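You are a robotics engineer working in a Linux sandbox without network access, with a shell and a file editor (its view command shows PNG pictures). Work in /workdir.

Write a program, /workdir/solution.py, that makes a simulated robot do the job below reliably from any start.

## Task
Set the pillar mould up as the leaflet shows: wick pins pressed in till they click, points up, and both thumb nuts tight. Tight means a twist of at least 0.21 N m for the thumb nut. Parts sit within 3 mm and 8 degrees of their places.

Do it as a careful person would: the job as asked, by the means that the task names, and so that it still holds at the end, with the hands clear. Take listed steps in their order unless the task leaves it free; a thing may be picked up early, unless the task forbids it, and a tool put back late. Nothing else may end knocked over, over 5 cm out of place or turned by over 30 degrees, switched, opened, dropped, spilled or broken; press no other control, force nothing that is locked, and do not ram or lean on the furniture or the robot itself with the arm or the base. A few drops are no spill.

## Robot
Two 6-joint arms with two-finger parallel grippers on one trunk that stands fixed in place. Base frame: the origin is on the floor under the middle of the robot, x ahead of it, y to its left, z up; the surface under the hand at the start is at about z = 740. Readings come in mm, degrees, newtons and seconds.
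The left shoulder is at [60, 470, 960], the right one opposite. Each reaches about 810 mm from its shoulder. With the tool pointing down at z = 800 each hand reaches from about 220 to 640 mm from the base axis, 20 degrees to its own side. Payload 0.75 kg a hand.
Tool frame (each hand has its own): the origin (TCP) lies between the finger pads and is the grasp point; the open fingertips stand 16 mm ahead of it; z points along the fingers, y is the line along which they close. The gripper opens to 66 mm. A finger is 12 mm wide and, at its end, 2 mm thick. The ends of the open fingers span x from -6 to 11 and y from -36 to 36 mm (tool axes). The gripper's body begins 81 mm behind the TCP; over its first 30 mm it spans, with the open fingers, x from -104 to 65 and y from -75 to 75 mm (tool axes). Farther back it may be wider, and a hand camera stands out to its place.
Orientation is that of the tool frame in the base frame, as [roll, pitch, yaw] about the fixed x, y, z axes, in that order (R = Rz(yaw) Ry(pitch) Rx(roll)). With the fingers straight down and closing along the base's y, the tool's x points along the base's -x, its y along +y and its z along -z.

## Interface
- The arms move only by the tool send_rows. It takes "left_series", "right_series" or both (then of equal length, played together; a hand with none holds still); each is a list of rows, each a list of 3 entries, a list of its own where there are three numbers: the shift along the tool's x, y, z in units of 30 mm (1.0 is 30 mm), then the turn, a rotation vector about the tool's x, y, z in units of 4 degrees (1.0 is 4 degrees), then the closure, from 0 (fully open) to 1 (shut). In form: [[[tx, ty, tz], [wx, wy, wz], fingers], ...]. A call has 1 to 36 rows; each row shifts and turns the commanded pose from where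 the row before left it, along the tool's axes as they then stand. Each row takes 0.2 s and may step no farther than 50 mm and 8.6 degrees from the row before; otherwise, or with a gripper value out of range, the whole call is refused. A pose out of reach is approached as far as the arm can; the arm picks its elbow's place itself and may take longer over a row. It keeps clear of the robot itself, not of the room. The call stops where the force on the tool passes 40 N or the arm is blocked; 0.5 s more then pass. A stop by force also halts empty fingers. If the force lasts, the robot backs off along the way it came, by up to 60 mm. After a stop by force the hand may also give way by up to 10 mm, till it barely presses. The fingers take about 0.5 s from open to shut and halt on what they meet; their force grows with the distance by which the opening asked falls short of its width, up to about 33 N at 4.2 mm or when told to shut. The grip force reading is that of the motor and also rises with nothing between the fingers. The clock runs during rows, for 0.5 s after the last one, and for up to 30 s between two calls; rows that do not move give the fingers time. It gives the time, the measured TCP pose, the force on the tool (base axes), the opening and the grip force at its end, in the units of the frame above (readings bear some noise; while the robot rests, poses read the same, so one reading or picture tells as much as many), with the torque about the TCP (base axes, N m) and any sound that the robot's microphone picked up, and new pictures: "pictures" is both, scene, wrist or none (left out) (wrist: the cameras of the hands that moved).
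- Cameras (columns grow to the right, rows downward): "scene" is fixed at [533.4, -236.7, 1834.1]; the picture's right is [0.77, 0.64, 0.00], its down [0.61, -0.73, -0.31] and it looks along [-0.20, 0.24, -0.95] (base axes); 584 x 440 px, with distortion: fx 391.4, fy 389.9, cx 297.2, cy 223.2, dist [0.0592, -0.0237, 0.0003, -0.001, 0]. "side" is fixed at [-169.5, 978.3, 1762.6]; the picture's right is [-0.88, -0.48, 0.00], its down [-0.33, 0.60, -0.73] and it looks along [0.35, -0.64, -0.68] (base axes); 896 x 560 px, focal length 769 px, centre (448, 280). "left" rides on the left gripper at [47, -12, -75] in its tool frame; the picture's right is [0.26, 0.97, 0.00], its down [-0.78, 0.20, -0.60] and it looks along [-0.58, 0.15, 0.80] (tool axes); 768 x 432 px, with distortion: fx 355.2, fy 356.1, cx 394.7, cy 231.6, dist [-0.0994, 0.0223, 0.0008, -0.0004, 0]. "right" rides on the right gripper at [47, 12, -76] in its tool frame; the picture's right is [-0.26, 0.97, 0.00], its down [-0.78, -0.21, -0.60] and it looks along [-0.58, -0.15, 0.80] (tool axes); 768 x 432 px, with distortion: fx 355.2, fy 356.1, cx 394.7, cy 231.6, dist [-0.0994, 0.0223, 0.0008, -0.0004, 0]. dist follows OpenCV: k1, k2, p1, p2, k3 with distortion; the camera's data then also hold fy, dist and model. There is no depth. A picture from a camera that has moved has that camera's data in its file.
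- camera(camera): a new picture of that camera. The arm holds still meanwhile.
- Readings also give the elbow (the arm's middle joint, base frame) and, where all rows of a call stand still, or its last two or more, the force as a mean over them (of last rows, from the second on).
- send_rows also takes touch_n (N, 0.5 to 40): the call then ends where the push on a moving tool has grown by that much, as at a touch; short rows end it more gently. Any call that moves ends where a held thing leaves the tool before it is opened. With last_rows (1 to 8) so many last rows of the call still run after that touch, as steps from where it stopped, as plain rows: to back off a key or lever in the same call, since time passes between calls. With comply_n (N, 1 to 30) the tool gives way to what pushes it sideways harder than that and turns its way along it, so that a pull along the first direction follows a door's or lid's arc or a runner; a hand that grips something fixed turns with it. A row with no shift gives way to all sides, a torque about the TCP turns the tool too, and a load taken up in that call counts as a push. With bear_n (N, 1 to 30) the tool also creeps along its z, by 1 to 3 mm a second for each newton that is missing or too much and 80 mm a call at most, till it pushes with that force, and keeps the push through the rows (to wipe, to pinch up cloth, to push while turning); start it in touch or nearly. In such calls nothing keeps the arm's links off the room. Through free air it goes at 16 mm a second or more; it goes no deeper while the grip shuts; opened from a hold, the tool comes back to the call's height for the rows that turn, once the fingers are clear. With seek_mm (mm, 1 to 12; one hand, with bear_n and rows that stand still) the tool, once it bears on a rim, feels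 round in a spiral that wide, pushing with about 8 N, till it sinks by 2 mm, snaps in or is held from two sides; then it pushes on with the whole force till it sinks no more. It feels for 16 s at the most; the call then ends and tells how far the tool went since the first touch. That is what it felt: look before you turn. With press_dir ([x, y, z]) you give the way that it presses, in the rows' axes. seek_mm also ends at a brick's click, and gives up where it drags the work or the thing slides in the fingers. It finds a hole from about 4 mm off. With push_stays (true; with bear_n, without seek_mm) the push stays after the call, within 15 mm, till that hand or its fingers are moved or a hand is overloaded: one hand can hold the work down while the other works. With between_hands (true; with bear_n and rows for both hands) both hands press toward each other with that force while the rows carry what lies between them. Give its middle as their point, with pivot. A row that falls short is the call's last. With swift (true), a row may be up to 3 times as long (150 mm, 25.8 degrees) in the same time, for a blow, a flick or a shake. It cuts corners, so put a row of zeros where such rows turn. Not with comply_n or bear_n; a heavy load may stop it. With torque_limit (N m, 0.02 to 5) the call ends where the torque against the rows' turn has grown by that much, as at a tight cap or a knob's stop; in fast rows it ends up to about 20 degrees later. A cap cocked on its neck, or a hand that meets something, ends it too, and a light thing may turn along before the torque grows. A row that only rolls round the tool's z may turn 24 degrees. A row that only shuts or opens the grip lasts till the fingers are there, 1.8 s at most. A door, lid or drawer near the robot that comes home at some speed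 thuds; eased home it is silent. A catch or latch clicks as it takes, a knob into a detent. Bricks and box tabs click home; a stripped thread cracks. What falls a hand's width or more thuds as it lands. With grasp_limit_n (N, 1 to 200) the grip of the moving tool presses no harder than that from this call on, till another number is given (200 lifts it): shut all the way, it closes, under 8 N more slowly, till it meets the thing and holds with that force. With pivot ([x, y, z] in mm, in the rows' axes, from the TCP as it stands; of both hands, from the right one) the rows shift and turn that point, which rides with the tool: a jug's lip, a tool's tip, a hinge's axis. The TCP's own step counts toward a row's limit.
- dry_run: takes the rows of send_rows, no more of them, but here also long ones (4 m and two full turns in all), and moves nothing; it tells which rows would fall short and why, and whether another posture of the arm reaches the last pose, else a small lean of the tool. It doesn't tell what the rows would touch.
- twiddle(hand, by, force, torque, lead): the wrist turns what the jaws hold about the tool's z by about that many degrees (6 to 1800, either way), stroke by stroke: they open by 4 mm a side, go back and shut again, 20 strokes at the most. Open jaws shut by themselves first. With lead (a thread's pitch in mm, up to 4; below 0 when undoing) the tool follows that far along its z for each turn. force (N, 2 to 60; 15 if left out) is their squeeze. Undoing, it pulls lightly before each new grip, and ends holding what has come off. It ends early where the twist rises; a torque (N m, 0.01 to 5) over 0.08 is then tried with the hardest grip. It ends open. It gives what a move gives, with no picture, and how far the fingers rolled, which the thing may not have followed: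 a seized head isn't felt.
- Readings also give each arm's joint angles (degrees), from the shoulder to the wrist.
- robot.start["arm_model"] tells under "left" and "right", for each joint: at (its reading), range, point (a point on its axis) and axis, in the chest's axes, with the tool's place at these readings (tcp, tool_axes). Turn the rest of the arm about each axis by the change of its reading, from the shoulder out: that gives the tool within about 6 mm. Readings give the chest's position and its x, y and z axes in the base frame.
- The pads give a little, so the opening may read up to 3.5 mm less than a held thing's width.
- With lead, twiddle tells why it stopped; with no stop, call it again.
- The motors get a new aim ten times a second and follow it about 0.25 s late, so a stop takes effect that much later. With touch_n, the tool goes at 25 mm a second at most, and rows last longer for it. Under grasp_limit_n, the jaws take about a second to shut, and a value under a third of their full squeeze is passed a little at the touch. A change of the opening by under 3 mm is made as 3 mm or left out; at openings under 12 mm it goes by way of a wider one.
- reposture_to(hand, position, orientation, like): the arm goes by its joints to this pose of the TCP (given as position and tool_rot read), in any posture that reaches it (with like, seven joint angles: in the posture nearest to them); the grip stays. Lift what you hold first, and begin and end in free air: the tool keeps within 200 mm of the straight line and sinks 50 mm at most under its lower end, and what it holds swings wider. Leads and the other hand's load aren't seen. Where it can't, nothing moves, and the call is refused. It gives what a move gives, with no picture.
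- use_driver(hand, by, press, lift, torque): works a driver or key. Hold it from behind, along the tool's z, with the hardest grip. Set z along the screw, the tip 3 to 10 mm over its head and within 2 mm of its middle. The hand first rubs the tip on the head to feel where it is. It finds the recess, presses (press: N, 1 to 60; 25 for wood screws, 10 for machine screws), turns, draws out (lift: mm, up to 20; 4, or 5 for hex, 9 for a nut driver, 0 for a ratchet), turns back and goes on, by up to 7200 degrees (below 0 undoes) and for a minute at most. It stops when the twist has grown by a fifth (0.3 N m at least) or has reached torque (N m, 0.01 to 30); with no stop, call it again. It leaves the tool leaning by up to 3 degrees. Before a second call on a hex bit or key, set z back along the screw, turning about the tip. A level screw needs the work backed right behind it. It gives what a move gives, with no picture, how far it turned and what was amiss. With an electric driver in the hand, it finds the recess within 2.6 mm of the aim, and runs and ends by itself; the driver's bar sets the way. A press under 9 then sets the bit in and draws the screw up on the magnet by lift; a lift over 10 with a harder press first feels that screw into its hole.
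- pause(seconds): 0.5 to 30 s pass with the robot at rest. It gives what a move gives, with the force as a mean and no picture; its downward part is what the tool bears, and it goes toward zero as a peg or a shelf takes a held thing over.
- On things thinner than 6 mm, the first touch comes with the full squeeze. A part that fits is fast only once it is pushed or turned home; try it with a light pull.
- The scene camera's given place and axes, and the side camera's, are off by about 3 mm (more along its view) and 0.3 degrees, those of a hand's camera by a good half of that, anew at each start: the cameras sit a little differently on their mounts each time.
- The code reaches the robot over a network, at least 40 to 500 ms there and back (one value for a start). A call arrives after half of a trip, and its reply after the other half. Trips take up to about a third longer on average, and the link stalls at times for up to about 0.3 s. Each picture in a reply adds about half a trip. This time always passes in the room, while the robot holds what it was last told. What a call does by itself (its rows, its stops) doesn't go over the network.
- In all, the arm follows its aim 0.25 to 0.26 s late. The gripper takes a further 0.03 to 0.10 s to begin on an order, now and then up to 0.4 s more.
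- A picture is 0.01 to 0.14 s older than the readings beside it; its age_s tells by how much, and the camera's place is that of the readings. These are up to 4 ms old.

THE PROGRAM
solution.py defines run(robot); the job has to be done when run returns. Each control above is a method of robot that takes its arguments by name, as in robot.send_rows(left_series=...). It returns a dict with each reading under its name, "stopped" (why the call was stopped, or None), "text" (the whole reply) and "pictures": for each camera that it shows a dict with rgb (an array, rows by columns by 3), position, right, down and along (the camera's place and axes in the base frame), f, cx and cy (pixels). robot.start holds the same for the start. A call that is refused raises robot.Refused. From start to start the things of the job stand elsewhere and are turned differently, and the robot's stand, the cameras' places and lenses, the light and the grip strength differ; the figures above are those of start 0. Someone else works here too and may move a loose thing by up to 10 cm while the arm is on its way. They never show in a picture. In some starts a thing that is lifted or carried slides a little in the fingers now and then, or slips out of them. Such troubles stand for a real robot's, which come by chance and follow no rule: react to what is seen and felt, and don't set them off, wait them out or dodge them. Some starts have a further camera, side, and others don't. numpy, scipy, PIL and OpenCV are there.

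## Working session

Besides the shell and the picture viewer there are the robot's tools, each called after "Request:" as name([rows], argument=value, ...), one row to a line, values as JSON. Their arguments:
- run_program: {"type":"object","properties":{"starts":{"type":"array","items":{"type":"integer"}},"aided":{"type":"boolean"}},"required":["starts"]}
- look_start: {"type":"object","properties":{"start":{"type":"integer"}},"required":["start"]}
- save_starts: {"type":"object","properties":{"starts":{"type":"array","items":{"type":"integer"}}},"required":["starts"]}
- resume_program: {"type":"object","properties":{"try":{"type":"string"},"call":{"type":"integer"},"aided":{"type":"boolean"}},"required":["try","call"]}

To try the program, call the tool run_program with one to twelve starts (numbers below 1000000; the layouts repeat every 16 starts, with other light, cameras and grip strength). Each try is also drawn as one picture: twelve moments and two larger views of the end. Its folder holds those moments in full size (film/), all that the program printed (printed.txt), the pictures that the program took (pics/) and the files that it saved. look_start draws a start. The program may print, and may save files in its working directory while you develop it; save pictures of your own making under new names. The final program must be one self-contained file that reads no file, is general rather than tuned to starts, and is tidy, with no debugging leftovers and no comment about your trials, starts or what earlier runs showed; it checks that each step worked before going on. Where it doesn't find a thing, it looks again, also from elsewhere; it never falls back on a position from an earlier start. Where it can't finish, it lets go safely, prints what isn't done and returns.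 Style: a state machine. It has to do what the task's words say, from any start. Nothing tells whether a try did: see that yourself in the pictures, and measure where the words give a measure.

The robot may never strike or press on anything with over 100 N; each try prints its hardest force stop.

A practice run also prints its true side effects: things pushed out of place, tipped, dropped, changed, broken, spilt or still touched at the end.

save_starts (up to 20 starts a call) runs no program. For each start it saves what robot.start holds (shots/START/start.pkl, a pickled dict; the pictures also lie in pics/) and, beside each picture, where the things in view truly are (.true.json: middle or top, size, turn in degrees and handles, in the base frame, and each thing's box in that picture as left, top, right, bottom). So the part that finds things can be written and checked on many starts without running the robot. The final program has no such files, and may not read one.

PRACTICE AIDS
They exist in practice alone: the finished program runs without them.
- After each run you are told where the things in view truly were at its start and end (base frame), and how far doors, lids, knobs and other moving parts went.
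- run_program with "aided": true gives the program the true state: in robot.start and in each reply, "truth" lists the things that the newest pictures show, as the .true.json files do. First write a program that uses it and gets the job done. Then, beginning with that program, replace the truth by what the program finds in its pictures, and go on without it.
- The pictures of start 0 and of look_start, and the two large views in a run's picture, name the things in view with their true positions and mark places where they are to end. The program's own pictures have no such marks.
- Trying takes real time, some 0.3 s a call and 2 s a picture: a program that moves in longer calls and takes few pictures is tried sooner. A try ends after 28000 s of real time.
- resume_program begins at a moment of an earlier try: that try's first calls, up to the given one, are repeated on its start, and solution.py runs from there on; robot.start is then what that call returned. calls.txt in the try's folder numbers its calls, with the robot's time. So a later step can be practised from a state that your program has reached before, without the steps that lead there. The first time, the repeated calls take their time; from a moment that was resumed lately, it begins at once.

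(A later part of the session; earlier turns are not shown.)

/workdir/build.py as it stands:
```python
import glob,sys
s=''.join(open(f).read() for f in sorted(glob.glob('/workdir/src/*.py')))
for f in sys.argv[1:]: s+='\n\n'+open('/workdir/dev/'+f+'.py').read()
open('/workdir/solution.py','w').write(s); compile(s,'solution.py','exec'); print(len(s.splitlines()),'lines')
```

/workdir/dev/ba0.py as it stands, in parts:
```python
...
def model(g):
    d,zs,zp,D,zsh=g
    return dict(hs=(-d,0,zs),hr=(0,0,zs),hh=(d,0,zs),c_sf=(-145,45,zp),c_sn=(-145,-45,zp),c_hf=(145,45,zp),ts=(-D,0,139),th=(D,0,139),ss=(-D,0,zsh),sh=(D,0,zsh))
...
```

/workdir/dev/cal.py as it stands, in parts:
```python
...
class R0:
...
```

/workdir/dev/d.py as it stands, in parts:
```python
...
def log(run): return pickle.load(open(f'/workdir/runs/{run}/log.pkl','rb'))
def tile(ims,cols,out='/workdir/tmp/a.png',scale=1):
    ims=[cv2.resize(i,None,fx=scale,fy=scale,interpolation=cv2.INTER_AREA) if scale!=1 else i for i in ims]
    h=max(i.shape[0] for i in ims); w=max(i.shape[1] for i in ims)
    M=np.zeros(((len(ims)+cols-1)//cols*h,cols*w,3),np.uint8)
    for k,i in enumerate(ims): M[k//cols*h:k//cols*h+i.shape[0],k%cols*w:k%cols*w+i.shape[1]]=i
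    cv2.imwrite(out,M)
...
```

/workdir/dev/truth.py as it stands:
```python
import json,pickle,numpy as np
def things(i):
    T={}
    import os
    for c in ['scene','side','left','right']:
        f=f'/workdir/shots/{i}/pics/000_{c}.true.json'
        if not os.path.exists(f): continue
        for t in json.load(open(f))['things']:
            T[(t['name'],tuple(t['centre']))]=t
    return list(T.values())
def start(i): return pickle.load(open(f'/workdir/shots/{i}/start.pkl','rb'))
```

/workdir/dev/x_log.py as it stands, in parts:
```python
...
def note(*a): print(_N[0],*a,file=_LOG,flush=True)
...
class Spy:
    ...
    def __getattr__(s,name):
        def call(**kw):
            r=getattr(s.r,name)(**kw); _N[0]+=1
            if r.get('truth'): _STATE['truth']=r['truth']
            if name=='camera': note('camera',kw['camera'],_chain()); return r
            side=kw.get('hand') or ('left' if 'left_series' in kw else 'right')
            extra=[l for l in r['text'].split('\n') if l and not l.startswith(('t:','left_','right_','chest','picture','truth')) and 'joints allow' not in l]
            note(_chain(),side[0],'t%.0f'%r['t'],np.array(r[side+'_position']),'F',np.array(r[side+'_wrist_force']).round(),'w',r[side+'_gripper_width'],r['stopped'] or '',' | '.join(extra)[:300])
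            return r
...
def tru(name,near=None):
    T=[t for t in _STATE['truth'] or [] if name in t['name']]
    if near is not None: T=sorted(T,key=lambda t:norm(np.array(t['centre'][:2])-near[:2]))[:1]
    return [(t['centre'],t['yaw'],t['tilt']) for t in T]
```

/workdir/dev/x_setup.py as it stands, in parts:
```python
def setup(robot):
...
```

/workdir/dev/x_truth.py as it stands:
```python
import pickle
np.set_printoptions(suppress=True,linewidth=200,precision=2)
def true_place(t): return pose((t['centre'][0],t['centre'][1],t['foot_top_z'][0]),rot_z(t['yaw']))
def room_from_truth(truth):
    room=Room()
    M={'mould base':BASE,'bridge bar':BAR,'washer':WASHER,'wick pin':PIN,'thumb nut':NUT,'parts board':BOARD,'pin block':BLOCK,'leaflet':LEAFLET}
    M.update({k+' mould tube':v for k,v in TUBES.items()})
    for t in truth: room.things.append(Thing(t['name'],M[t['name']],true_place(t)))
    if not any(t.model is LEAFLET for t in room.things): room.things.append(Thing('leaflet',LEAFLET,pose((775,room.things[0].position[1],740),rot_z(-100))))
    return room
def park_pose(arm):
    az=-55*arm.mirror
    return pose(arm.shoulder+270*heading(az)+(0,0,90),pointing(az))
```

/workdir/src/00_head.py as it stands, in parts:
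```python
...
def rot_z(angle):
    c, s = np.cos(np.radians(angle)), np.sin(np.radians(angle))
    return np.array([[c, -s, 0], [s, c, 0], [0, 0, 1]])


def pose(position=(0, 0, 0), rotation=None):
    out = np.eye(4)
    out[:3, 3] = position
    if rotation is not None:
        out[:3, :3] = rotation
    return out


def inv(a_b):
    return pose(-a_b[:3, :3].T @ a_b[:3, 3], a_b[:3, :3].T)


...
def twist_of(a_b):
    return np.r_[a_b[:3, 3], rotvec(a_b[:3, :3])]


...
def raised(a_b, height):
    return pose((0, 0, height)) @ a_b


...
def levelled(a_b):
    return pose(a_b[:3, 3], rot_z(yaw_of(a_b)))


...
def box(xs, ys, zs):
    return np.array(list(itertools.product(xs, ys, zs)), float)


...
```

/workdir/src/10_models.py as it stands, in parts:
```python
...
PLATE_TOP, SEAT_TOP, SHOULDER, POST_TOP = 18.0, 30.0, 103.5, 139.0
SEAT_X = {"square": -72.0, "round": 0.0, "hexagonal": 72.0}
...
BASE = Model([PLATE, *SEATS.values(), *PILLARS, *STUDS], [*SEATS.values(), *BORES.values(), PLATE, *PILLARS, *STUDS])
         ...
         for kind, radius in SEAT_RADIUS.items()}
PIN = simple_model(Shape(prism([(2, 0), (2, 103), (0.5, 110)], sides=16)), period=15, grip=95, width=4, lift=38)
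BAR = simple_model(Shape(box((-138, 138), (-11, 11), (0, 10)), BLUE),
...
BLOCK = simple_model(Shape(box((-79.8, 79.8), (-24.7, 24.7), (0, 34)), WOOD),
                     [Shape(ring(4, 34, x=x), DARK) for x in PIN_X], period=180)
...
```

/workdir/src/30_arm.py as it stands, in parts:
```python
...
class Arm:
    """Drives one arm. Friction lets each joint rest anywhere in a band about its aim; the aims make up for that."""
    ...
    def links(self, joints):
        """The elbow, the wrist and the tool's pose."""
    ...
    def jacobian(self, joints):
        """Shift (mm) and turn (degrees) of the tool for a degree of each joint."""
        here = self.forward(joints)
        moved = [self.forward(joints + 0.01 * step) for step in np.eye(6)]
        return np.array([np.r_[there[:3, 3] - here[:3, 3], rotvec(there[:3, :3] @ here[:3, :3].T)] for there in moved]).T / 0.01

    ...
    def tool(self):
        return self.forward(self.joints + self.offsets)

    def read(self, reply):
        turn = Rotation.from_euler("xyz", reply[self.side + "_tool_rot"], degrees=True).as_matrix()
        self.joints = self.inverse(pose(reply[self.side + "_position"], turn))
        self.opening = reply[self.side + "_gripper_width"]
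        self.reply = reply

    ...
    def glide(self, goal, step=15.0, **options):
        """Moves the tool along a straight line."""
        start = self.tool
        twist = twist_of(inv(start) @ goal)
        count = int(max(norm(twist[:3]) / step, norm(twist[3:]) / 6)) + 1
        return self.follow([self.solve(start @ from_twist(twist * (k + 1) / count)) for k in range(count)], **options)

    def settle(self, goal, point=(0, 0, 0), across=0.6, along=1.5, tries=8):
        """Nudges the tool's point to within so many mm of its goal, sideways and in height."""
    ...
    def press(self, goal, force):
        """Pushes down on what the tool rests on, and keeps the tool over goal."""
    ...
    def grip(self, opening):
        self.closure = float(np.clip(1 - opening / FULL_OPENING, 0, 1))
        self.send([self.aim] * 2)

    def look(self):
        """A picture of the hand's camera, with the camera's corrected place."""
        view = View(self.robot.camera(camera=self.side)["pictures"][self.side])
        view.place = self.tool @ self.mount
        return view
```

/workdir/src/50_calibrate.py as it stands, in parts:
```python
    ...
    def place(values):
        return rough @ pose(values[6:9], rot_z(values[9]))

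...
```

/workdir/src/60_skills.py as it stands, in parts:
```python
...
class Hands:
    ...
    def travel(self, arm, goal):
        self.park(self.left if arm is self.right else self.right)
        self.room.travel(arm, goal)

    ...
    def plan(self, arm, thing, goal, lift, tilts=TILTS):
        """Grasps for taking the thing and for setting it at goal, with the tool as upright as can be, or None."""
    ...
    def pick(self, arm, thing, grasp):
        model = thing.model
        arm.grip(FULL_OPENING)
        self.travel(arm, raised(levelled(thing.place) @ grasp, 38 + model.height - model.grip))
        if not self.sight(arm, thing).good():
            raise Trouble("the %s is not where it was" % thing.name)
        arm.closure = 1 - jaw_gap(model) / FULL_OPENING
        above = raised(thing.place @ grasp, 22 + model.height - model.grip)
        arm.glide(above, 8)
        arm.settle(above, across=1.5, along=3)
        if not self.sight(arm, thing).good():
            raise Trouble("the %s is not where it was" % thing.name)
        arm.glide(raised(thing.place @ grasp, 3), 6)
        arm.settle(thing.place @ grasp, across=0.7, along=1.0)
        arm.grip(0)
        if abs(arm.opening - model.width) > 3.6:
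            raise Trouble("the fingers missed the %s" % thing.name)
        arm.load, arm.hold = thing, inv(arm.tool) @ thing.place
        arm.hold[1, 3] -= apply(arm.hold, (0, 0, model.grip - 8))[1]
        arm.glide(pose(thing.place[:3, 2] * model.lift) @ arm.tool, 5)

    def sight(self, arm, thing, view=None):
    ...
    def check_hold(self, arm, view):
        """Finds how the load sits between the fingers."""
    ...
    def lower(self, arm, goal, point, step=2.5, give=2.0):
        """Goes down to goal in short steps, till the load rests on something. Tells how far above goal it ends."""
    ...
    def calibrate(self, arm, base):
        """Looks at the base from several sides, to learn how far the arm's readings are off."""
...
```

```bash
cd /workdir && head -c 9000 runs/014_start15/log.txt
```

```text
1 travel<park<setup l t4 [ 233.4  471.2 1063.4] F [ 9. -1.  6.] w 66.0  
2 travel<park<setup r t10 [ 232.8 -471.4 1061.1] F [10.  1.  6.] w 66.0  
3 travel<travel<calibrate l t14 [257.9 173.6 932.7] F [-6. 10. -0.] w 66.0  
4 camera left look<calibrate
4    fit calibrate 0.96 381 d [ 2.8  4.5  3.6  1.5 -0.1  0.5]
5 travel<travel<calibrate l t18 [337.  129.4 976.6] F [-10.  13.  -5.] w 66.0  
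6 camera left look<calibrate
6    fit calibrate 0.99 420 d [1.  0.3 0.5 0.3 0.2 0.2]
7 travel<travel<calibrate l t21 [429.6 190.3 940.4] F [ 2. -1.  7.] w 66.0  
8 camera left look<calibrate
8    fit calibrate 0.99 351 d [-2.1 -0.7 -1.6 -0.1  0.2 -0.1]
9 travel<travel<calibrate l t28 [217.7  97.3 930.2] F [  4. -15.  -1.] w 66.0  
10 camera left look<calibrate
10    fit calibrate 0.98 308 d [ 0.3  1.1 -0.3  0.2 -0.2 -0.2]
11 travel<travel<calibrate l t31 [333.4  51.4 976.9] F [-12.  16.  -4.] w 66.0  
12 camera left look<calibrate
12    fit calibrate 0.93 297 d [-1.2  1.2 -0.5  0.   0.1 -0.1]
12 [-0.71 -0.03  0.36  2.16  0.09 -1.68]
13 grip<pick l t33 [333.6  51.2 977.1] F [-12.  15.  -5.] w 66.0  
14 travel<travel<pick l t37 [474.1 427.9 898.6] F [16. -1. -1.] w 66.0  
15 camera left look<sight<pick
15    fit sight 0.73 27 d [ 0.6 -0.4 -0.   0.6  0.8 -0. ]
16 glide<pick l t39 [473.1 426.1 881.5] F [ 4. -0.  6.] w 26.0  
17 camera left look<sight<pick
17    fit sight 0.83 35 d [ 0.4 -0.5 -0.1  1.3  0.2 -0. ]
18 glide<pick l t41 [470.6 426.9 846.4] F [5. 0. 5.] w 26.0  
19 nudge<settle<pick l t42 [468.7 425.7 844.1] F [-10.   1.   2.] w 26.0  
20 nudge<settle<pick l t43 [468.9 426.  844.2] F [-4.  1.  1.] w 26.0  
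21 nudge<settle<pick l t44 [470.3 426.3 844.4] F [ 4. -2.  1.] w 26.0  
22 grip<pick l t46 [470.3 426.8 844.4] F [1. 0. 2.] w 2.5  
23 glide<pick l t48 [470.4 428.2 883.7] F [-0.  1. -9.] w 2.5  
23 hold [ 0.15 -0.02 -0.06 -0.16 -0.06 -0.01] [([470.0, 429.0, 842.0], -107.0, 2)]
24 travel<travel l t54 [334.  158.1 886.7] F [ 2. -2.  6.] w 2.5  
25 camera left look
25    fit check_hold 0.81 30 d [ 0.2  0.8  0.1  0.4 -0.1 -0. ]
25    fit sight 0.96 218 d [ 0.4 -0.3 -0.2 -0.2 -0.2 -0.1]
26 glide l t55 [335.5 157.3 873.6] F [ 1. -2.  6.] w 2.5  
27 nudge<settle l t56 [334.4 155.9 873.4] F [-1.  0.  2.] w 2.5  
28 nudge<settle l t57 [334.2 156.4 873. ] F [ 2. -3.  1.] w 2.5  
29 camera left look
29    fit check_hold 0.61 25 d [ 0.5 -2.3  0.  -1.6 -0.2 -0. ]
29    fit sight 0.96 210 d [ 0.1  0.5 -0.3 -0.1 -0.2  0.1]
30 nudge<settle l t58 [335.4 155.4 868.7] F [ 4. -4.  4.] w 2.5  
31 nudge<settle l t59 [335.  156.4 867.7] F [ 5. -6.  4.] w 2.5  
32 camera left look
32    fit check_hold 0.74 25 d [-1.1  1.4  0.   0.4  0.9  0. ]
32    fit sight 0.94 220 d [ 0.9  0.1 -0.6 -0.1 -0.2  0.1]
33 nudge<lower l t61 [335.9 156.4 866.5] F [ 5. -3.  8.] w 2.5  
34 nudge<lower l t62 [335.7 155.6 866.6] F [ 0.  2. 11.] w 2.5  
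34 lowered to 0.7502261886955921 [([335.0, 159.0, 825.0], -149.0, 1)]
35 press l t63 [335.8 155.4 866.5] F [ 6. -5. 14.] w 2.5  
35 press 3 [-2.09  3.2   0.91  0.55  0.87 -0.1 ] [([335.0, 159.0, 825.0], -149.0, 1)]
36 press l t64 [335.9 155.5 866.4] F [ 2. -2. 16.] w 2.5  
36 press 6 [-2.42  3.28  0.8   0.63  0.98  0.4 ] [([335.0, 159.0, 825.0], -149.0, 1)]
37 press l t65 [335.  156.1 865.5] F [ 3. -3. 21.] w 2.5  
37 press 9 [-1.8   2.14 -0.09  0.53  0.88  0.31] [([335.0, 159.0, 825.0], -149.0, 1)]
38 press l t66 [334.1 157.8 861. ] F [ 2. -2. 21.] w 2.5  
38 press 12 [-1.72 -0.95 -4.55 -0.16  0.77  0.3 ] [([334.0, 161.0, 825.0], -149.0, 3)]
39 press l t68 [332.4 160.6 851.3] F [ 3. -2. 22.] w 2.8  
39 press 15 [ -1.61  -5.79 -14.16  -1.06   0.67   0.32] [([332.0, 163.0, 825.0], -160.0, 6)]
40 press l t69 [330.1 162.4 835.7] F [ 2. -1. 21.] w 2.8  
40 press 18 [ -0.19 -10.61 -29.59  -2.27   0.38   0.45] [([329.0, 166.0, 817.0], -161.0, 7)]
41 press l t70 [328.9 163.2 816.5] F [ 3. -4. 20.] w 2.8  
41 press 21 [  0.22 -12.25 -48.71  -2.38   0.35   0.64] [([328.0, 166.0, 815.0], -163.0, 8)]
42 press l t71 [328.1 163.5 800.8] F [ 1. -1. 33.] w 1.0  heard: snap
42 press 24 [  0.39 -13.23 -64.35  -2.48   0.41   0.21] [([330.0, 163.0, 812.0], -163.0, 4)]
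43 press l t72 [332.4 158.7 800.5] F [-0.  1.  4.] w 1.0  
44 grip l t74 [334.9 156.1 800.6] F [ 1.  0. -0.] w 20.0  
45 glide l t76 [334.9 155.7 844.7] F [ -1.   1. -10.] w 20.0  
46 camera left look<sight
46    fit sight 0.72 68 d [ 2.   1.8 -0.4 -0.4  0.6 -0. ]
46 [([331.0, 161.0, 813.0], -162.0, 1)]
47 grip<pick l t78 [335.4 155.2 845.8] F [ 0. -2. -7.] w 66.0  
48 travel<travel<pick l t82 [459.  378.4 898.1] F [3. 1. 6.] w 66.0  
49 camera left look<sight<pick
49    fit sight 0.70 26 d [ 0.9 -0.7 -0.   0.8  0.9 -0. ]
50 glide<pick l t84 [457.5 377.8 881.5] F [-0.  1.  6.] w 26.0  
51 camera left look<sight<pick
51    fit sight 0.87 39 d [ 0.2 -0.3 -0.1  0.8  0.1 -0. ]
52 glide<pick l t86 [456.3 377.9 848.7] F [ 3. -1.  6.] w 26.0  
53 nudge<settle<pick l t87 [456.1 377.5 844.6] F [3. 0. 5.] w 26.0  
54 grip<pick l t88 [455.9 377.6 844. ] F [ 6. -2. 10.] w 2.5  
55 glide<pick l t90 [454.1 377.  880.7] F [ -1.   0. -10.] w 2.5  
55 hold [ 0.38  0.03 -0.5   0.21  0.2  -0.09] [([453.0, 378.0, 839.0], -107.0, 2)]
56 travel<travel l t96 [354.8  87.7 885.7] F [ 2. -3.  6.] w 2.8  
57 camera left look
57    fit check_hold 0.95 37 d [-1.1  1.  -0.1 -0.6  1.   0. ]
57    fit sight 1.00 194 d [ 0.1 -0.2 -0.6 -0.1  0.  -0. ]
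58 glide l t97 [355.1  88.8 873.4] F [-0. -1.  4.] w 2.8  
59 nudge<settle l t98 [354.1  88.4 872.4] F [-2.  4. -0.] w 2.8  
60 nudge<settle l t99 [354.2  88.3 872.4] F [-4.  5.  0.] w 2.8  
61 camera left look
61    fit check_hold 0.73 32 d [ 0.9 -3.8 -0.2 -2.4 -0.6 -0. ]
61    fit sight 1.00 178 d [-0.1 -0.1 -0.5 -0.2 -0.1  0. ]
62 nudge<settle l t101 [354.2  89.5 866.2] F [ 11. -14.  -3.] w 2.8  
63 nudge<settle l t102 [354.4  88.8 867.6] F [  9. -10.  -4.] w 2.8  
64 nudge<settle l t103 [354.9  87.1 870.2] F [  8. -10.  -4.] w 2.8  
65 nudge<settle l t104 [354.3  88.3 869.4] F [  8. -13.  -2.] w 2.8  
66 nudge<settle l t105 [354.2  88.5 869.4] F [  8. -10.  -2.] w 2.8  
67 camera left look
67    fit check_hold 0.58 29 d [ 0.9 -3.9 -0.2 -2.5 -0.6 -0. ]
67    fit sight 1.00 191 d [ 0.   0.2 -0.8 -0.1  0.1 -0.1]
68 nudge<lower l t106 [354.5  88.3 868.6] F [  8. -12.  -0.] w 2.8  
69 nudge<lower l t107 [354.   89.2 866.6] F [ 10. -12.   4.] w 2.8  
69 lowered to 0.6733867453311859 [([354.0, 91.0, 825.0], -136.0, 3)]
70 press l t108 [353.6  89.8 866.6] F [-9. 12.  6.] w 2.8  
70 press 3 [ 0.2  -5.07  0.73 -2.12 -0.86  0.05] [([354.0, 91.0, 825.0], -137.0, 4)]
71 press l t110 [353.5  89.8 866.5] F [-7. 10. 12.] w 2.8  
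71 press 6 [-0.04 -5.32  0.6  -2.22 -0.66 -0.04] [([354.0, 92.0, 825.0], -137.0, 4)]
72 press l t111 [353.4  89.8 866.4] F [ 2. -2. 20.] w 2.8  
72 press 9 [ 0.04 -5.38  0.5  -2.22 -0.66 -0.04] [([354.0, 92.0, 825.0], -137.0, 4)]
73 press l t112 [352.2  91.1 859.8] F [-2.  3. 18.] w 2.8  
73 press 12 [ 0.59 -8.61 -5.99 -3.12 -0.77 -0.04] [([353.0, 93.0, 825.0], -137.0, 6)]
74 press l t113 [349.9  94.9 846.9] F [ 1. -2. 20.] w 2.8  
74 press 15 [  0.78 -15.56 -18.67  -4.62  -0.88  -0.03] [([350.0, 97.0, 824.0], -136.0, 11)]
75 press l t114 [346.4 100.4 823.9] F [ 0.  0. 19.] w 2.8  
75 press 18 [  1.14 -24.77 -41.32  -6.22  -1.06   0.04] [([344.0, 108.0, 820.0], -136.0, 24)]
76 press l t116 [340.5 108.8 786.6] F [-2.  3. 11.] w 2.8  
76 press 21 [  1.94 -39.06 -77.96  -8.62  -1.22   0.05] [([327.0, 134.0, 784.0], -145.0, 75)]
77 press l t117 [340.4 108.5 783.6] F [-3.  4.  1.] w 2.8 stopped in row 3 (left hand): the force on the tool passed its limit at 50 N (the readings are from after the stop); the commanded pose is now the measured one stops so far: 1, the hardest at 50 N | stopped in row 3 (left hand): the force on the tool passed its limit at 50 N (the readings are from after the stop); the commanded pose is now the measured one
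77 press 24 [  2.29 -38.69 -80.97  -8.52  -1.31   0.06] [([327.0, 134.0, 779.0], -146.0, 81)]
78 press l t118 [349.8  94.6 785.9] F [-9. 14.  5.] w 2.8  stops so far: 1, the hardest at 50 N
79 grip l t119 [351.9  87.8 786.8] F [-4.  4. -0.] w 19.8  stops so far: 1, the hardest at 50 N
80 glide l t121 [352.1  87.4 833.8] F [-1.  1. -8.] w 19.8  stops so far: 1, the hardest at 50 N
81 camera left look<sight
81    fit sight 0.30 36 d [-2.3  3.1  0.1 -1.3  0.1 -0. ]
81 [([337.0, 120.0, 772.0], -148.0, 90)]
82 grip<pick l t123 [352.6  86.9 835.3] F [ 2. -4. -7.] w 66.0  stops so far: 1, the hardest at 50 N
83 travel<travel<pick l t127 [443.2 332.8 894.1] F [ 6. -3.  4.] w 66.0  stops so far: 1, the hardest at 50 N
84 camera left look<sight<pick
84    fit sight 0.74 29 d [ 1.5 -0.4  0.   1.5 -1.7  0. ]
85 glide<pick l t128 [441.9 332.4 884.6] F [15. -6. -3.] w 26.0  stops so far: 1, the hardest at 50 N
86 nudge<settle<pick l t130 [442.7 333.3 882.3] F [ 3. -2.  6.] w 26.0  stops so far: 1, the hardest at 50 N
87 camera left look<sight<pick
87    fit sight 0.87 41 d [ 0.2  0.4 -0.1  0.5 -0.1  0. ]
88 glide<pick l t132 [441.9 333.1 847.9]
```

```bash
cd /workdir && cat > dev/f.py <<'EOF'
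# f.py run cols scale x,y,w,h n n n ... : crops of fit overlays (upright, 2x)
import sys,cv2,glob,os,numpy as np
run,cols,sc,box,*ns=sys.argv[1:]; cols=int(cols); sc=float(sc); x,y,w,h=map(int,box.split(',')) if ',' in box else (0,0,1536,864)
d=sorted(glob.glob(f'/workdir/runs/*{run}'))[-1]; ims=[]
if os.path.exists('/workdir/tmp/a.png'): os.remove('/workdir/tmp/a.png')
for n in ns:
    im=cv2.imread(f'{d}/fit_{int(n):04d}.jpg')[y:y+h,x:x+w]; im=cv2.resize(im,None,fx=sc,fy=sc,interpolation=cv2.INTER_AREA if sc<1 else cv2.INTER_CUBIC)
    cv2.putText(im,n,(4,16),0,0.55,(0,255,255),1); ims.append(im)
H,W=ims[0].shape[:2]; M=np.zeros(((len(ims)+cols-1)//cols*H,cols*W,3),np.uint8)
for k,i in enumerate(ims): M[k//cols*H:k//cols*H+H,k%cols*W:k%cols*W+W]=i
cv2.imwrite('/workdir/tmp/a.png',M)
EOF
python3 dev/f.py 014_start15 4 0.9 520,200,440,560 17 25 57 67; sed -n '/^10[0-9] /,$p' runs/014_start15/log.txt | cut -c1-150 | head -30
```

```text
100 nudge<settle l t148 [374.1  17.5 868.1] F [-5.  6.  3.] w 2.8  stops so far: 1, the hardest at 50 N
101 nudge<settle l t149 [374.9  16.2 867.3] F [  7. -12.   6.] w 2.8  stops so far: 1, the hardest at 50 N
102 nudge<settle l t150 [374.6  16.8 867.2] F [-5.  7. -0.] w 2.8  stops so far: 1, the hardest at 50 N
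103 nudge<settle l t151 [374.6  16.8 867.2] F [-4.  4.  1.] w 2.8  stops so far: 1, the hardest at 50 N
104 nudge<settle l t152 [374.6  16.9 867.2] F [-4.  5. -1.] w 2.8  stops so far: 1, the hardest at 50 N
105 nudge<settle l t153 [374.6  16.9 867.2] F [-3.  4. -0.] w 2.8  stops so far: 1, the hardest at 50 N
106 nudge<settle l t154 [374.6  16.9 867.2] F [-3.  4.  1.] w 2.8  stops so far: 1, the hardest at 50 N
107 nudge<settle l t155 [374.6  16.9 867.2] F [ 4. -6.  4.] w 2.8  stops so far: 1, the hardest at 50 N
108 camera left look
108    fit check_hold 0.87 27 d [ 0.   0.3  0.   0.2 -0.  -0. ]
108    fit sight 0.50 101 d [ 2.9 -0.1 -0.8 -0.   0.1  0. ]
109 nudge<lower l t156 [375.1  16.3 867.1] F [ 10. -14.  11.] w 2.8  stops so far: 1, the hardest at 50 N
109 lowered to 1.2911465593650746 [([374.0, 22.0, 825.0], -136.0, 1)]
110 press l t158 [375.2  16.2 867.1] F [-3.  5. 10.] w 2.8  stops so far: 1, the hardest at 50 N
110 press 3 [-0.28  1.72  1.29  0.38 -0.22 -0.11] [([374.0, 22.0, 825.0], -136.0, 1)]
111 press l t159 [374.9  16.2 867. ] F [ 10. -12.  19.] w 2.8  stops so far: 1, the hardest at 50 N
111 press 6 [-0.19  1.55  1.17  0.38 -0.12 -0.11] [([373.0, 22.0, 825.0], -136.0, 1)]
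112 press l t160 [374.2  16.8 866. ] F [ 6. -8. 20.] w 2.8  stops so far: 1, the hardest at 50 N
112 press 9 [ 0.1   0.49  0.18  0.28 -0.12 -0.1 ] [([373.0, 22.0, 825.0], -136.0, 1)]
113 press l t161 [372.9  18.9 857.1] F [ 5. -7. 21.] w 2.8  stops so far: 1, the hardest at 50 N
113 press 12 [ 0.17 -3.82 -8.64 -0.82 -0.14 -0.11] [([372.0, 24.0, 825.0], -136.0, 1)]
114 press l t163 [371.2  22.3 838.9] F [ 4. -7. 20.] w 2.8  stops so far: 1, the hardest at 50 N
114 press 15 [ -0.14  -9.47 -26.72  -1.92  -0.15  -0.15] [([370.0, 27.0, 825.0], -136.0, 6)]
115 press l t164 [368.4  27.  807.5] F [-1.  4. 16.] w 3.0  stops so far: 1, the hardest at 50 N
115 press 18 [  0.12 -17.8  -57.83  -3.61  -0.37  -0.05] [([362.0, 40.0, 821.0], -135.0, 22)]
116 press l t165 [366.5  29.7 777.3] F [-0.  0. 24.] w 2.5  stops so far: 1, the hardest at 50 N
116 press 21 [  0.5  -21.8  -87.89  -4.01  -0.53   0.09] [([346.0, 67.0, 772.0], -149.0, 90)]
117 press l t166 [367.7  28.3 775.9] F [ 6. -9.  5.] w 0.5 stopped in row 3 (left hand): the force on the tool passed its limit at 60 N (the readings 
117 press 24 [  0.12 -19.16 -89.38  -3.51  -0.51   0.01] [([347.0, 65.0, 772.0], -148.0, 92)]
118 press l t167 [371.3  22.9 777.4] F [-11.  16.  13.] w 0.5  stops so far: 2, the hardest at 60 N
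```

View /workdir/tmp/a.png

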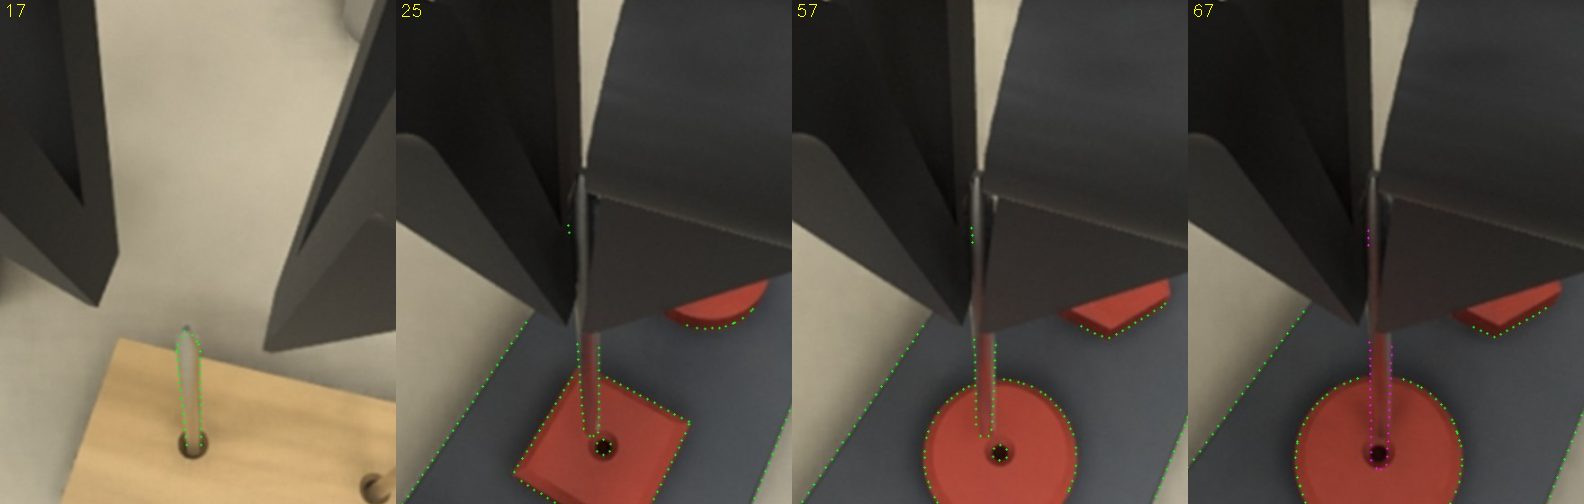

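```bash
cd /workdir/dev && cat > t.py <<'EOF'
from cal import *
L=log('009_start7'); A=Arm(R0(),'left'); E=[];T=[]
def tau(l):
    J=A.jacobian(l['q']); return np.degrees(J[:3]).T@l['r']['left_wrist_force']/1000+J[3:].T@l['r']['left_wrist_torque']
for a,b in zip(L,L[1:]):
    if b['stage']>0 and b['n']!=14 and (b['k']>0 or b['stage']==2): E.append(b['q']-b['c']-a['q']+a['c']); T.append(tau(b)-tau(a))
E=np.radians(E);T=np.array(T)
for j in range(6): print(j,'K',(E[:,j]@T[:,j])/(E[:,j]@E[:,j]),(T[:,j]@T[:,j])/(E[:,j]@T[:,j]),'range',np.percentile(np.abs(T[:,j]),90))
EOF
python3 t.py; cd ..; python3 - <<'EOF'
s=open('src/10_models.py').read()
s=s.replace("period=15, grip=95, width=4, lift=38","period=15, grip=60, width=4, lift=38")
open('src/10_models.py','w').write(s)
s=open('dev/x_log.py').read()
s=s.replace("'w',r[side+'_gripper_width'],r['stopped'] or '',","'w',r[side+'_gripper_width'],int(r[side+'_finger_force']),").replace("'picture','truth')","'picture','truth','stops so')")
open('dev/x_log.py','w').write(s)
s=open('src/60_skills.py').read()
s=s.replace("raised(levelled(thing.place) @ grasp, 38 + model.height - model.grip)","raised(levelled(thing.place) @ grasp, 45)").replace("raised(thing.place @ grasp, 22 + model.height - model.grip)","raised(thing.place @ grasp, 25)")
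open('src/60_skills.py','w').write(s)
EOF
cat > dev/x_pins.py <<'EOF'
def run(robot):
    H,of=setup(robot); A=H.left; base=of(BASE)[0]; block=of(BLOCK)[0]
    H.calibrate(A,base); note(A.offsets)
    for pin,x in zip(of(PIN),SEAT_X.values()):
        site=pose((x,0,SEAT_TOP))
        take,leave=H.plan(A,pin,base.place@raised(site,-12),45)
        H.pick(A,pin,take); note('hold',twist_of(A.hold@take),tru('wick pin',A.tool[:3,3]))
        site=site@leave@inv(take)
        for d in (-80,-100):
            H.travel(A,pose((d,0,10))@A.tool if d==-80 else pose((-20,0,60))@A.tool); H.check_hold(A,A.look())
        H.travel(A,raised(base.place@site,25)@inv(A.hold))
        for h in (8,5):
            v=A.look(); H.sight(A,base,v); g=base.place@site@inv(A.hold)
            if h==8: A.glide(raised(g,h),5)
            else: A.settle(raised(g,7),A.hold[:3,3],along=3)
        left=H.lower(A,raised(g,-13),A.hold[:3,3]); note('lowered to',left-13,tru('wick pin',A.tool[:3,3]))
        for F in (2,4,6,8,10,12,14,16) if left<8 else ():
            A.press(g,F); e=twist_of(inv(base.place@site)@A.tool@A.hold); note('press',F,e,tru('wick pin',A.tool[:3,3]))
            if 'heard' in A.reply['text'] or e[2]<-19: break
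        A.press(g,0); A.grip(20); A.glide(raised(A.tool,75),8); A.load=None
        pin.place=base.place@pose((x,0,18)); H.sight(A,pin); note(tru('wick pin',A.tool[:3,3]))
EOF
python3 build.py x_layouts x_log x_setup x_pins
```

```text
0 K 115.13750766097088 235.48758886400927 range 0.8793694382050233
1 K 24.790281996575153 323.2134409548217 range 3.7278687029981086
2 K 487.7159658419912 820.6261130490223 range 8.049784540822285
3 K 2.340566564960131 2037.1562029924448 range 0.3354097105027639
4 K -66.99415860853007 -6646.331722411066 range 5.383030503186916
5 K 1.9719184838457275 79.94660924226453 range 0.08028530309064087
936 lines
```

Request:
run_program(starts=[15], aided=true)

```text
start 15: the program ran to its end; ended at 156 s after 103 calls; force stops 0; side effects: none; picture: runs/015_start15/film.png
truly, at the start (base frame, mm): mould base middle [353.0, 91.0, 809.0], turned -74.0 degrees; square mould tube middle [554.0, 524.0, 782.0], turned 88.0 degrees; round mould tube middle [686.0, 318.0, 782.0], turned -11.0 degrees; hexagonal mould tube middle [560.0, 175.0, 782.0], turned 160.0 degrees; bridge bar middle [542.0, -216.0, 771.0], turned -103.0 degrees; washer middle [478.0, -118.0, 764.0], turned -103.0 degrees; washer middle [465.0, -171.0, 764.0], turned -103.0 degrees; wick pin middle [470.0, 428.0, 803.0], turned -107.0 degrees; wick pin middle [455.0, 380.0, 803.0], turned -107.0 degrees; wick pin middle [440.0, 332.0, 803.0], turned -107.0 degrees; thumb nut middle [453.0, -223.0, 770.0], turned -103.0 degrees; thumb nut middle [440.0, -276.0, 770.0], turned -103.0 degrees; pin block middle [457.0, 380.0, 757.0], turned -107.0 degrees; parts board middle [498.0, -206.0, 753.0], turned -103.0 degrees; leaflet middle [747.0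, -9.0, 873.0], turned -80.0 degrees
truly, at the end (base frame, mm): mould base middle [353.0, 91.0, 809.0], turned -74.0 degrees; square mould tube middle [554.0, 524.0, 782.0], turned 88.0 degrees; round mould tube middle [686.0, 318.0, 782.0], turned -11.0 degrees; hexagonal mould tube middle [560.0, 175.0, 782.0], turned 160.0 degrees; bridge bar middle [542.0, -216.0, 771.0], turned -103.0 degrees; washer middle [478.0, -118.0, 764.0], turned -103.0 degrees; washer middle [465.0, -171.0, 764.0], turned -103.0 degrees; wick pin middle [332.0, 161.0, 813.0], turned -54.0 degrees; wick pin middle [353.0, 91.0, 813.0], turned -51.0 degrees; wick pin middle [411.0, -30.0, 763.0], turned -112.0 degrees; thumb nut middle [453.0, -223.0, 770.0], turned -103.0 degrees; thumb nut middle [440.0, -276.0, 770.0], turned -103.0 degrees; parts board middle [498.0, -206.0, 753.0], turned -103.0 degrees; leaflet middle [747.0, -9.0, 873.0], turned -80.0 degrees; pin block middle [457.0, 380.0, 757.0], turned -107.0 degrees
```

```bash
cd /workdir && sed -n '/^13 /,$p' runs/015_start15/log.txt | grep -v "camera\|settle" | cut -c1-130 | head -c 8000
```

```text
13 grip<pick l t33 [334.   51.  977.3] F [-12.  15.  -6.] w 66.0 0 
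14 travel<travel<pick l t38 [473.4 429.  855.8] F [-0.  1.  5.] w 66.0 0 
15    fit sight 0.89 56 d [-1.  -0.5 -0.3  1.6  1.8  0. ]
16 glide<pick l t39 [472.7 428.7 834.4] F [3. 1. 6.] w 26.0 0 
17    fit sight 0.95 92 d [-1.2  0.2 -0.3  0.3  0.6  0. ]
18 glide<pick l t41 [472.7 429.  812. ] F [3. 1. 6.] w 26.0 0 
21 grip<pick l t44 [472.2 428.8 808.3] F [-3.  0.  2.] w 2.5 33 
22 glide<pick l t47 [469.5 428.  844.9] F [ 0.  0. -9.] w 2.5 32 
22 hold [-0.67  0.01 -0.38  0.06 -0.15  0.03] [([467.0, 427.0, 840.0], -107.0, 2)]
23 travel<travel l t49 [390.6 428.7 857.7] F [14. -1. -3.] w 2.5 33 
24    fit check_hold 0.89 24 d [ 2.  -1.5  0.2 -0.8 -1.  -0. ]
25 travel<travel l t51 [371.3 429.8 917.6] F [ -0.   0. -10.] w 2.5 33 
26    fit check_hold 0.88 23 d [ 0.1 -0.   0.4  0.1  0.1 -0. ]
27 travel<travel l t55 [333.  162.5 853.6] F [ 2. -3.  6.] w 2.5 33 
28    fit sight 0.92 184 d [-0.7 -0.4 -0.3 -0.1  0.  -0. ]
29 glide l t57 [332.3 161.3 838.3] F [ 1. -2.  6.] w 2.5 32 
30    fit sight 0.92 176 d [-0.5  0.1 -0.4 -0.1  0.   0. ]
32 nudge<lower l t60 [331.3 161.6 833.3] F [ 3. -4.  4.] w 2.5 32 
33 nudge<lower l t61 [331.4 161.1 830.3] F [-3.  4.  3.] w 2.5 33 
34 nudge<lower l t62 [331.3 161.5 828.9] F [ 0. -2.  6.] w 2.5 33 
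35 nudge<lower l t63 [331.2 161.9 827.1] F [-2.  2.  6.] w 2.5 32 
36 nudge<lower l t64 [331.2 161.7 823.8] F [-4.  4.  9.] w 2.5 32 
37 nudge<lower l t65 [331.8 161.  822.7] F [-3.  4. 12.] w 2.5 32 
37 lowered to -7.222794582151664 [([332.0, 161.0, 817.0], -48.0, 1)]
38 press l t66 [331.7 160.1 822.3] F [ 2. -0. 12.] w 2.5 33 
38 press 2 [ 1.68 -0.73 -7.61 -0.17 -0.25  0.12] [([332.0, 160.0, 817.0], -49.0, 0)]
39 press l t67 [331.  160.8 818.4] F [ 5. -5. 10.] w 2.8 32 heard: snap
39 press 4 [  0.36  -0.62 -11.51  -0.1    0.06   0.13] [([332.0, 161.0, 813.0], -54.0, 1)]
40 press l t68 [331.  160.9 818.2] F [-3.  2. -1.] w 2.8 33 
41 grip l t70 [331.1 160.9 818.2] F [-2.  2. -0.] w 19.8 0 
42 glide l t72 [330.8 162.  890.8] F [-1.  1. -9.] w 19.8 0 
43    fit sight 0.89 47 d [-0.9  0.3 -0.1  0.4  0.2  0. ]
43 [([332.0, 161.0, 813.0], -54.0, 1)]
44 grip<pick l t74 [331.4 161.  891.9] F [ 0.  1. -7.] w 65.8 0 
45 travel<travel<pick l t82 [452.6 366.2 924.5] F [11. -3. -2.] w 65.8 0 
46 travel<travel<pick l t84 [455.7 375.7 853.3] F [ 3. -0.  5.] w 65.8 0 
47    fit sight 0.97 68 d [ 2.  -1.2 -0.1  2.  -0.3 -0. ]
48 glide<pick l t86 [453.9 378.  833.4] F [ 1. -1.  5.] w 25.8 0 
49    fit sight 0.98 97 d [ 1.8  0.5 -1.2  0.1 -0.4  0. ]
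50 glide<pick l t88 [453.7 376.2 811.6] F [ 2. -1.  6.] w 25.8 0 
53 grip<pick l t91 [453.3 375.8 807.2] F [-3. -1.  3.] w 2.5 32 
54 glide<pick l t94 [454.6 377.4 846.7] F [-2.  0. -9.] w 2.5 33 
54 hold [-0.11 -0.04 -0.53 -0.24  0.14  0.06] [([455.0, 382.0, 842.0], -107.0, 2)]
55 travel<travel l t96 [374.5 377.  857.6] F [13. -4. -4.] w 2.5 33 
56    fit check_hold 1.00 26 d [-1.5  0.3 -0.1  0.3  1.3 -0. ]
57 travel<travel l t98 [354.9 378.4 919.3] F [  1.   1. -10.] w 2.5 33 
58    fit check_hold 0.93 26 d [-0.1 -0.1  0.1 -0.2  0.1 -0. ]
59 travel<travel l t101 [354.2  90.4 849.4] F [-10.  14.   0.] w 2.5 32 
60    fit sight 0.99 188 d [ 0.6  0.4 -0.2 -0.3 -0.1  0.1]
61 glide l t103 [353.7  87.  837.9] F [ 2. -4.  5.] w 2.5 32 
62    fit sight 1.00 182 d [ 0.2 -0.2 -0.1 -0.2 -0.1 -0. ]
64 nudge<lower l t105 [353.9  85.9 834.9] F [-2.  3.  4.] w 2.5 32 
65 nudge<lower l t106 [354.7  85.4 833.1] F [ 2. -4.  5.] w 2.5 33 
66 nudge<lower l t107 [354.1  86.3 829.8] F [-4.  4.  2.] w 2.5 33 
67 nudge<lower l t108 [354.2  86.8 827.8] F [-3.  2.  5.] w 2.5 33 
68 nudge<lower l t109 [354.2  86.6 826.1] F [-3.  5.  6.] w 2.5 32 
69 nudge<lower l t110 [354.8  85.9 823.8] F [-2.  3.  7.] w 2.5 32 
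70 nudge<lower l t111 [354.8  85.5 822.8] F [-7. 10.  9.] w 2.5 33 
70 lowered to -7.722727106392313 [([353.0, 92.0, 818.0], -55.0, 1)]
71 press l t113 [355.   85.5 822. ] F [ 5. -6. 12.] w 2.5 32 
71 press 2 [ 1.03  0.66 -8.56 -0.33 -0.04  0.62] [([353.0, 91.0, 817.0], -54.0, 1)]
72 press l t114 [354.5  85.9 817.9] F [ 5. -5. 11.] w 2.5 33 heard: snap
72 press 4 [  0.41   0.52 -12.65  -0.32  -0.04   0.44] [([353.0, 92.0, 813.0], -51.0, 1)]
73 press l t115 [354.5  85.8 817.8] F [ 2. -1.  0.] w 2.5 32 
74 grip l t116 [354.9  85.1 817.7] F [ 5. -8.  1.] w 20.5 0 
75 glide l t119 [355.4  85.1 889.6] F [ 0.  2. -9.] w 20.5 0 
76    fit sight 0.87 47 d [-0.6 -0.7  0.3 -0.7 -0.2 -0. ]
76 [([353.0, 92.0, 813.0], -51.0, 1)]
77 grip<pick l t121 [355.6  84.5 892.1] F [ 4. -5. -5.] w 66.0 0 
78 travel<travel<pick l t125 [443.2 331.3 855.5] F [ 2. -2.  7.] w 66.0 0 
79    fit sight 0.71 46 d [ 0.8 -0.3 -0.2  1.8 -0.3  0. ]
80 glide<pick l t127 [443.4 330.6 834.3] F [ 2. -1.  6.] w 26.0 0 
81    fit sight 0.90 86 d [ 0.1  0.5 -0.3  0.1 -0.2 -0. ]
82 glide<pick l t128 [443.2 330.8 811.7] F [ 3. -1.  6.] w 26.0 0 
86 grip<pick l t133 [443.4 330.9 809. ] F [-7.  1.  0.] w 2.5 32 
87 glide<pick l t136 [442.9 332.  848. ] F [ -1.   0. -10.] w 2.5 33 
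87 hold [ 0.48 -0.02  0.39 -0.22 -0.59 -0.35] [([440.0, 334.0, 842.0], -106.0, 2)]
88 travel<travel l t138 [363.  332.1 859.8] F [12. -5. -3.] w 2.5 33 
89    fit check_hold 0.56 14 d [ 0.1  0.3 -0.1 -0.8  0.2  0. ]
90 travel<travel l t140 [342.9 332.9 920.7] F [  0.   0. -10.] w 2.5 33 
91    fit check_hold 0.56 14 d [ 0.1  0.3 -0.1 -0.8  0.2  0. ]
92 travel<travel l t144 [375.8  19.8 848.4] F [-12.  19.  -1.] w 2.5 32 
93    fit sight 1.00 178 d [ 0.3  0.1 -0.4 -0.1 -0.1 -0.1]
94 glide l t146 [373.8  15.9 838.5] F [ 4. -5.  5.] w 2.5 33 
95    fit sight 0.99 179 d [ 0.1  0.2 -0.2 -0.2 -0.1  0. ]
96 nudge<lower l t147 [373.2  16.8 834.8] F [ 5. -9.  4.] w 2.5 32 
97 nudge<lower l t148 [373.8  15.7 832.7] F [-3.  4.  4.] w 2.5 32 
98 nudge<lower l t149 [373.6  15.6 830.1] F [-2.  3.  5.] w 2.5 32 
99 nudge<lower l t150 [374.   15.5 829.5] F [-3.  3.  7.] w 2.5 32 
99 lowered to -2.0940041871998574 [([373.0, 21.0, 823.0], -165.0, 1)]
100 press l t151 [374.   15.6 829.4] F [ 2. -2. -2.] w 2.5 33 
101 grip l t152 [374.   15.6 829.5] F [ 0. -2. -0.] w 19.5 0 
102 glide l t155 [374.5  16.1 901.2] F [-0.  2. -9.] w 19.5 0 
103    fit sight 0.44 19 d [ 0.1 -1.5 -0.  -1.1 -0.7  0. ]
103 [([411.0, -30.0, 763.0], -112.0, 101)]
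```

```bash
cd /workdir && python3 dev/f.py 015_start15 6 1.0 580,0,300,680 24 26 81 89 91 95
```

```text
(no output)
```

View /workdir/tmp/a.png

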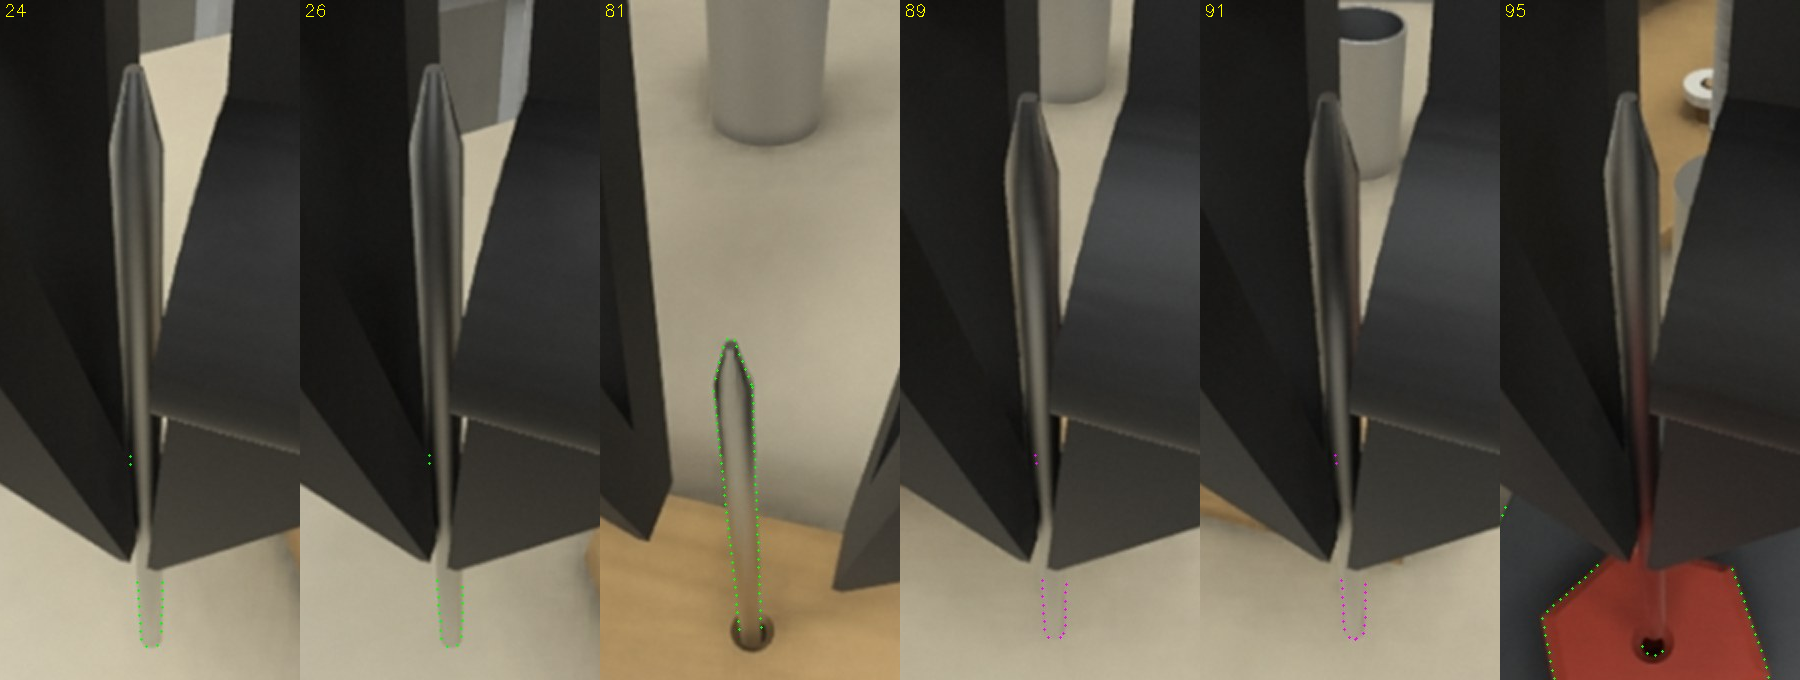

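```bash
cd /workdir/dev && cat > t.py <<'EOF'
from cal import *
L=log('009_start7'); A=Arm(R0(),'left'); E=[];T=[]
def tau(l):
    e,w,_=A.links(l['q']); F=np.array(l['r']['left_wrist_force']); ax=rot_z(-l['q'][0])[:,1]
    return np.array([-np.cross(w-A.shoulder,F)[2],np.cross(w-A.shoulder,F)@ax,np.cross(w-e,F)@ax])/1000
for a,b in zip(L,L[1:]):
    if b['stage']>0 and b['n']!=14 and (b['k']>0 or b['stage']==2): E.append(b['q']-b['c']-a['q']+a['c']); T.append(tau(b)-tau(a))
E=np.radians(E);T=np.array(T)
for j in range(3): print(j,'K',(E[:,j]@T[:,j])/(E[:,j]@E[:,j]),(T[:,j]@T[:,j])/(E[:,j]@T[:,j]),'range',np.percentile(np.abs(T[:,j]),90), np.linalg.lstsq(E,T[:,j],rcond=None)[0])
EOF
python3 t.py
```

```text
0 K 110.23258095258927 221.31350249091795 range 0.8414107611486368 [130.83   2.48   0.52  41.95  -4.61  -6.14]
1 K 127.20930895644614 130.04108780430832 range 4.9340983106251235 [ -7.29 129.79  -0.38   1.76 -63.96  -2.23]
2 K 193.8989424438456 312.6121595699404 range 3.412351983918357 [ 22.47   2.94 231.46 -16.58 122.92  -8.41]
```

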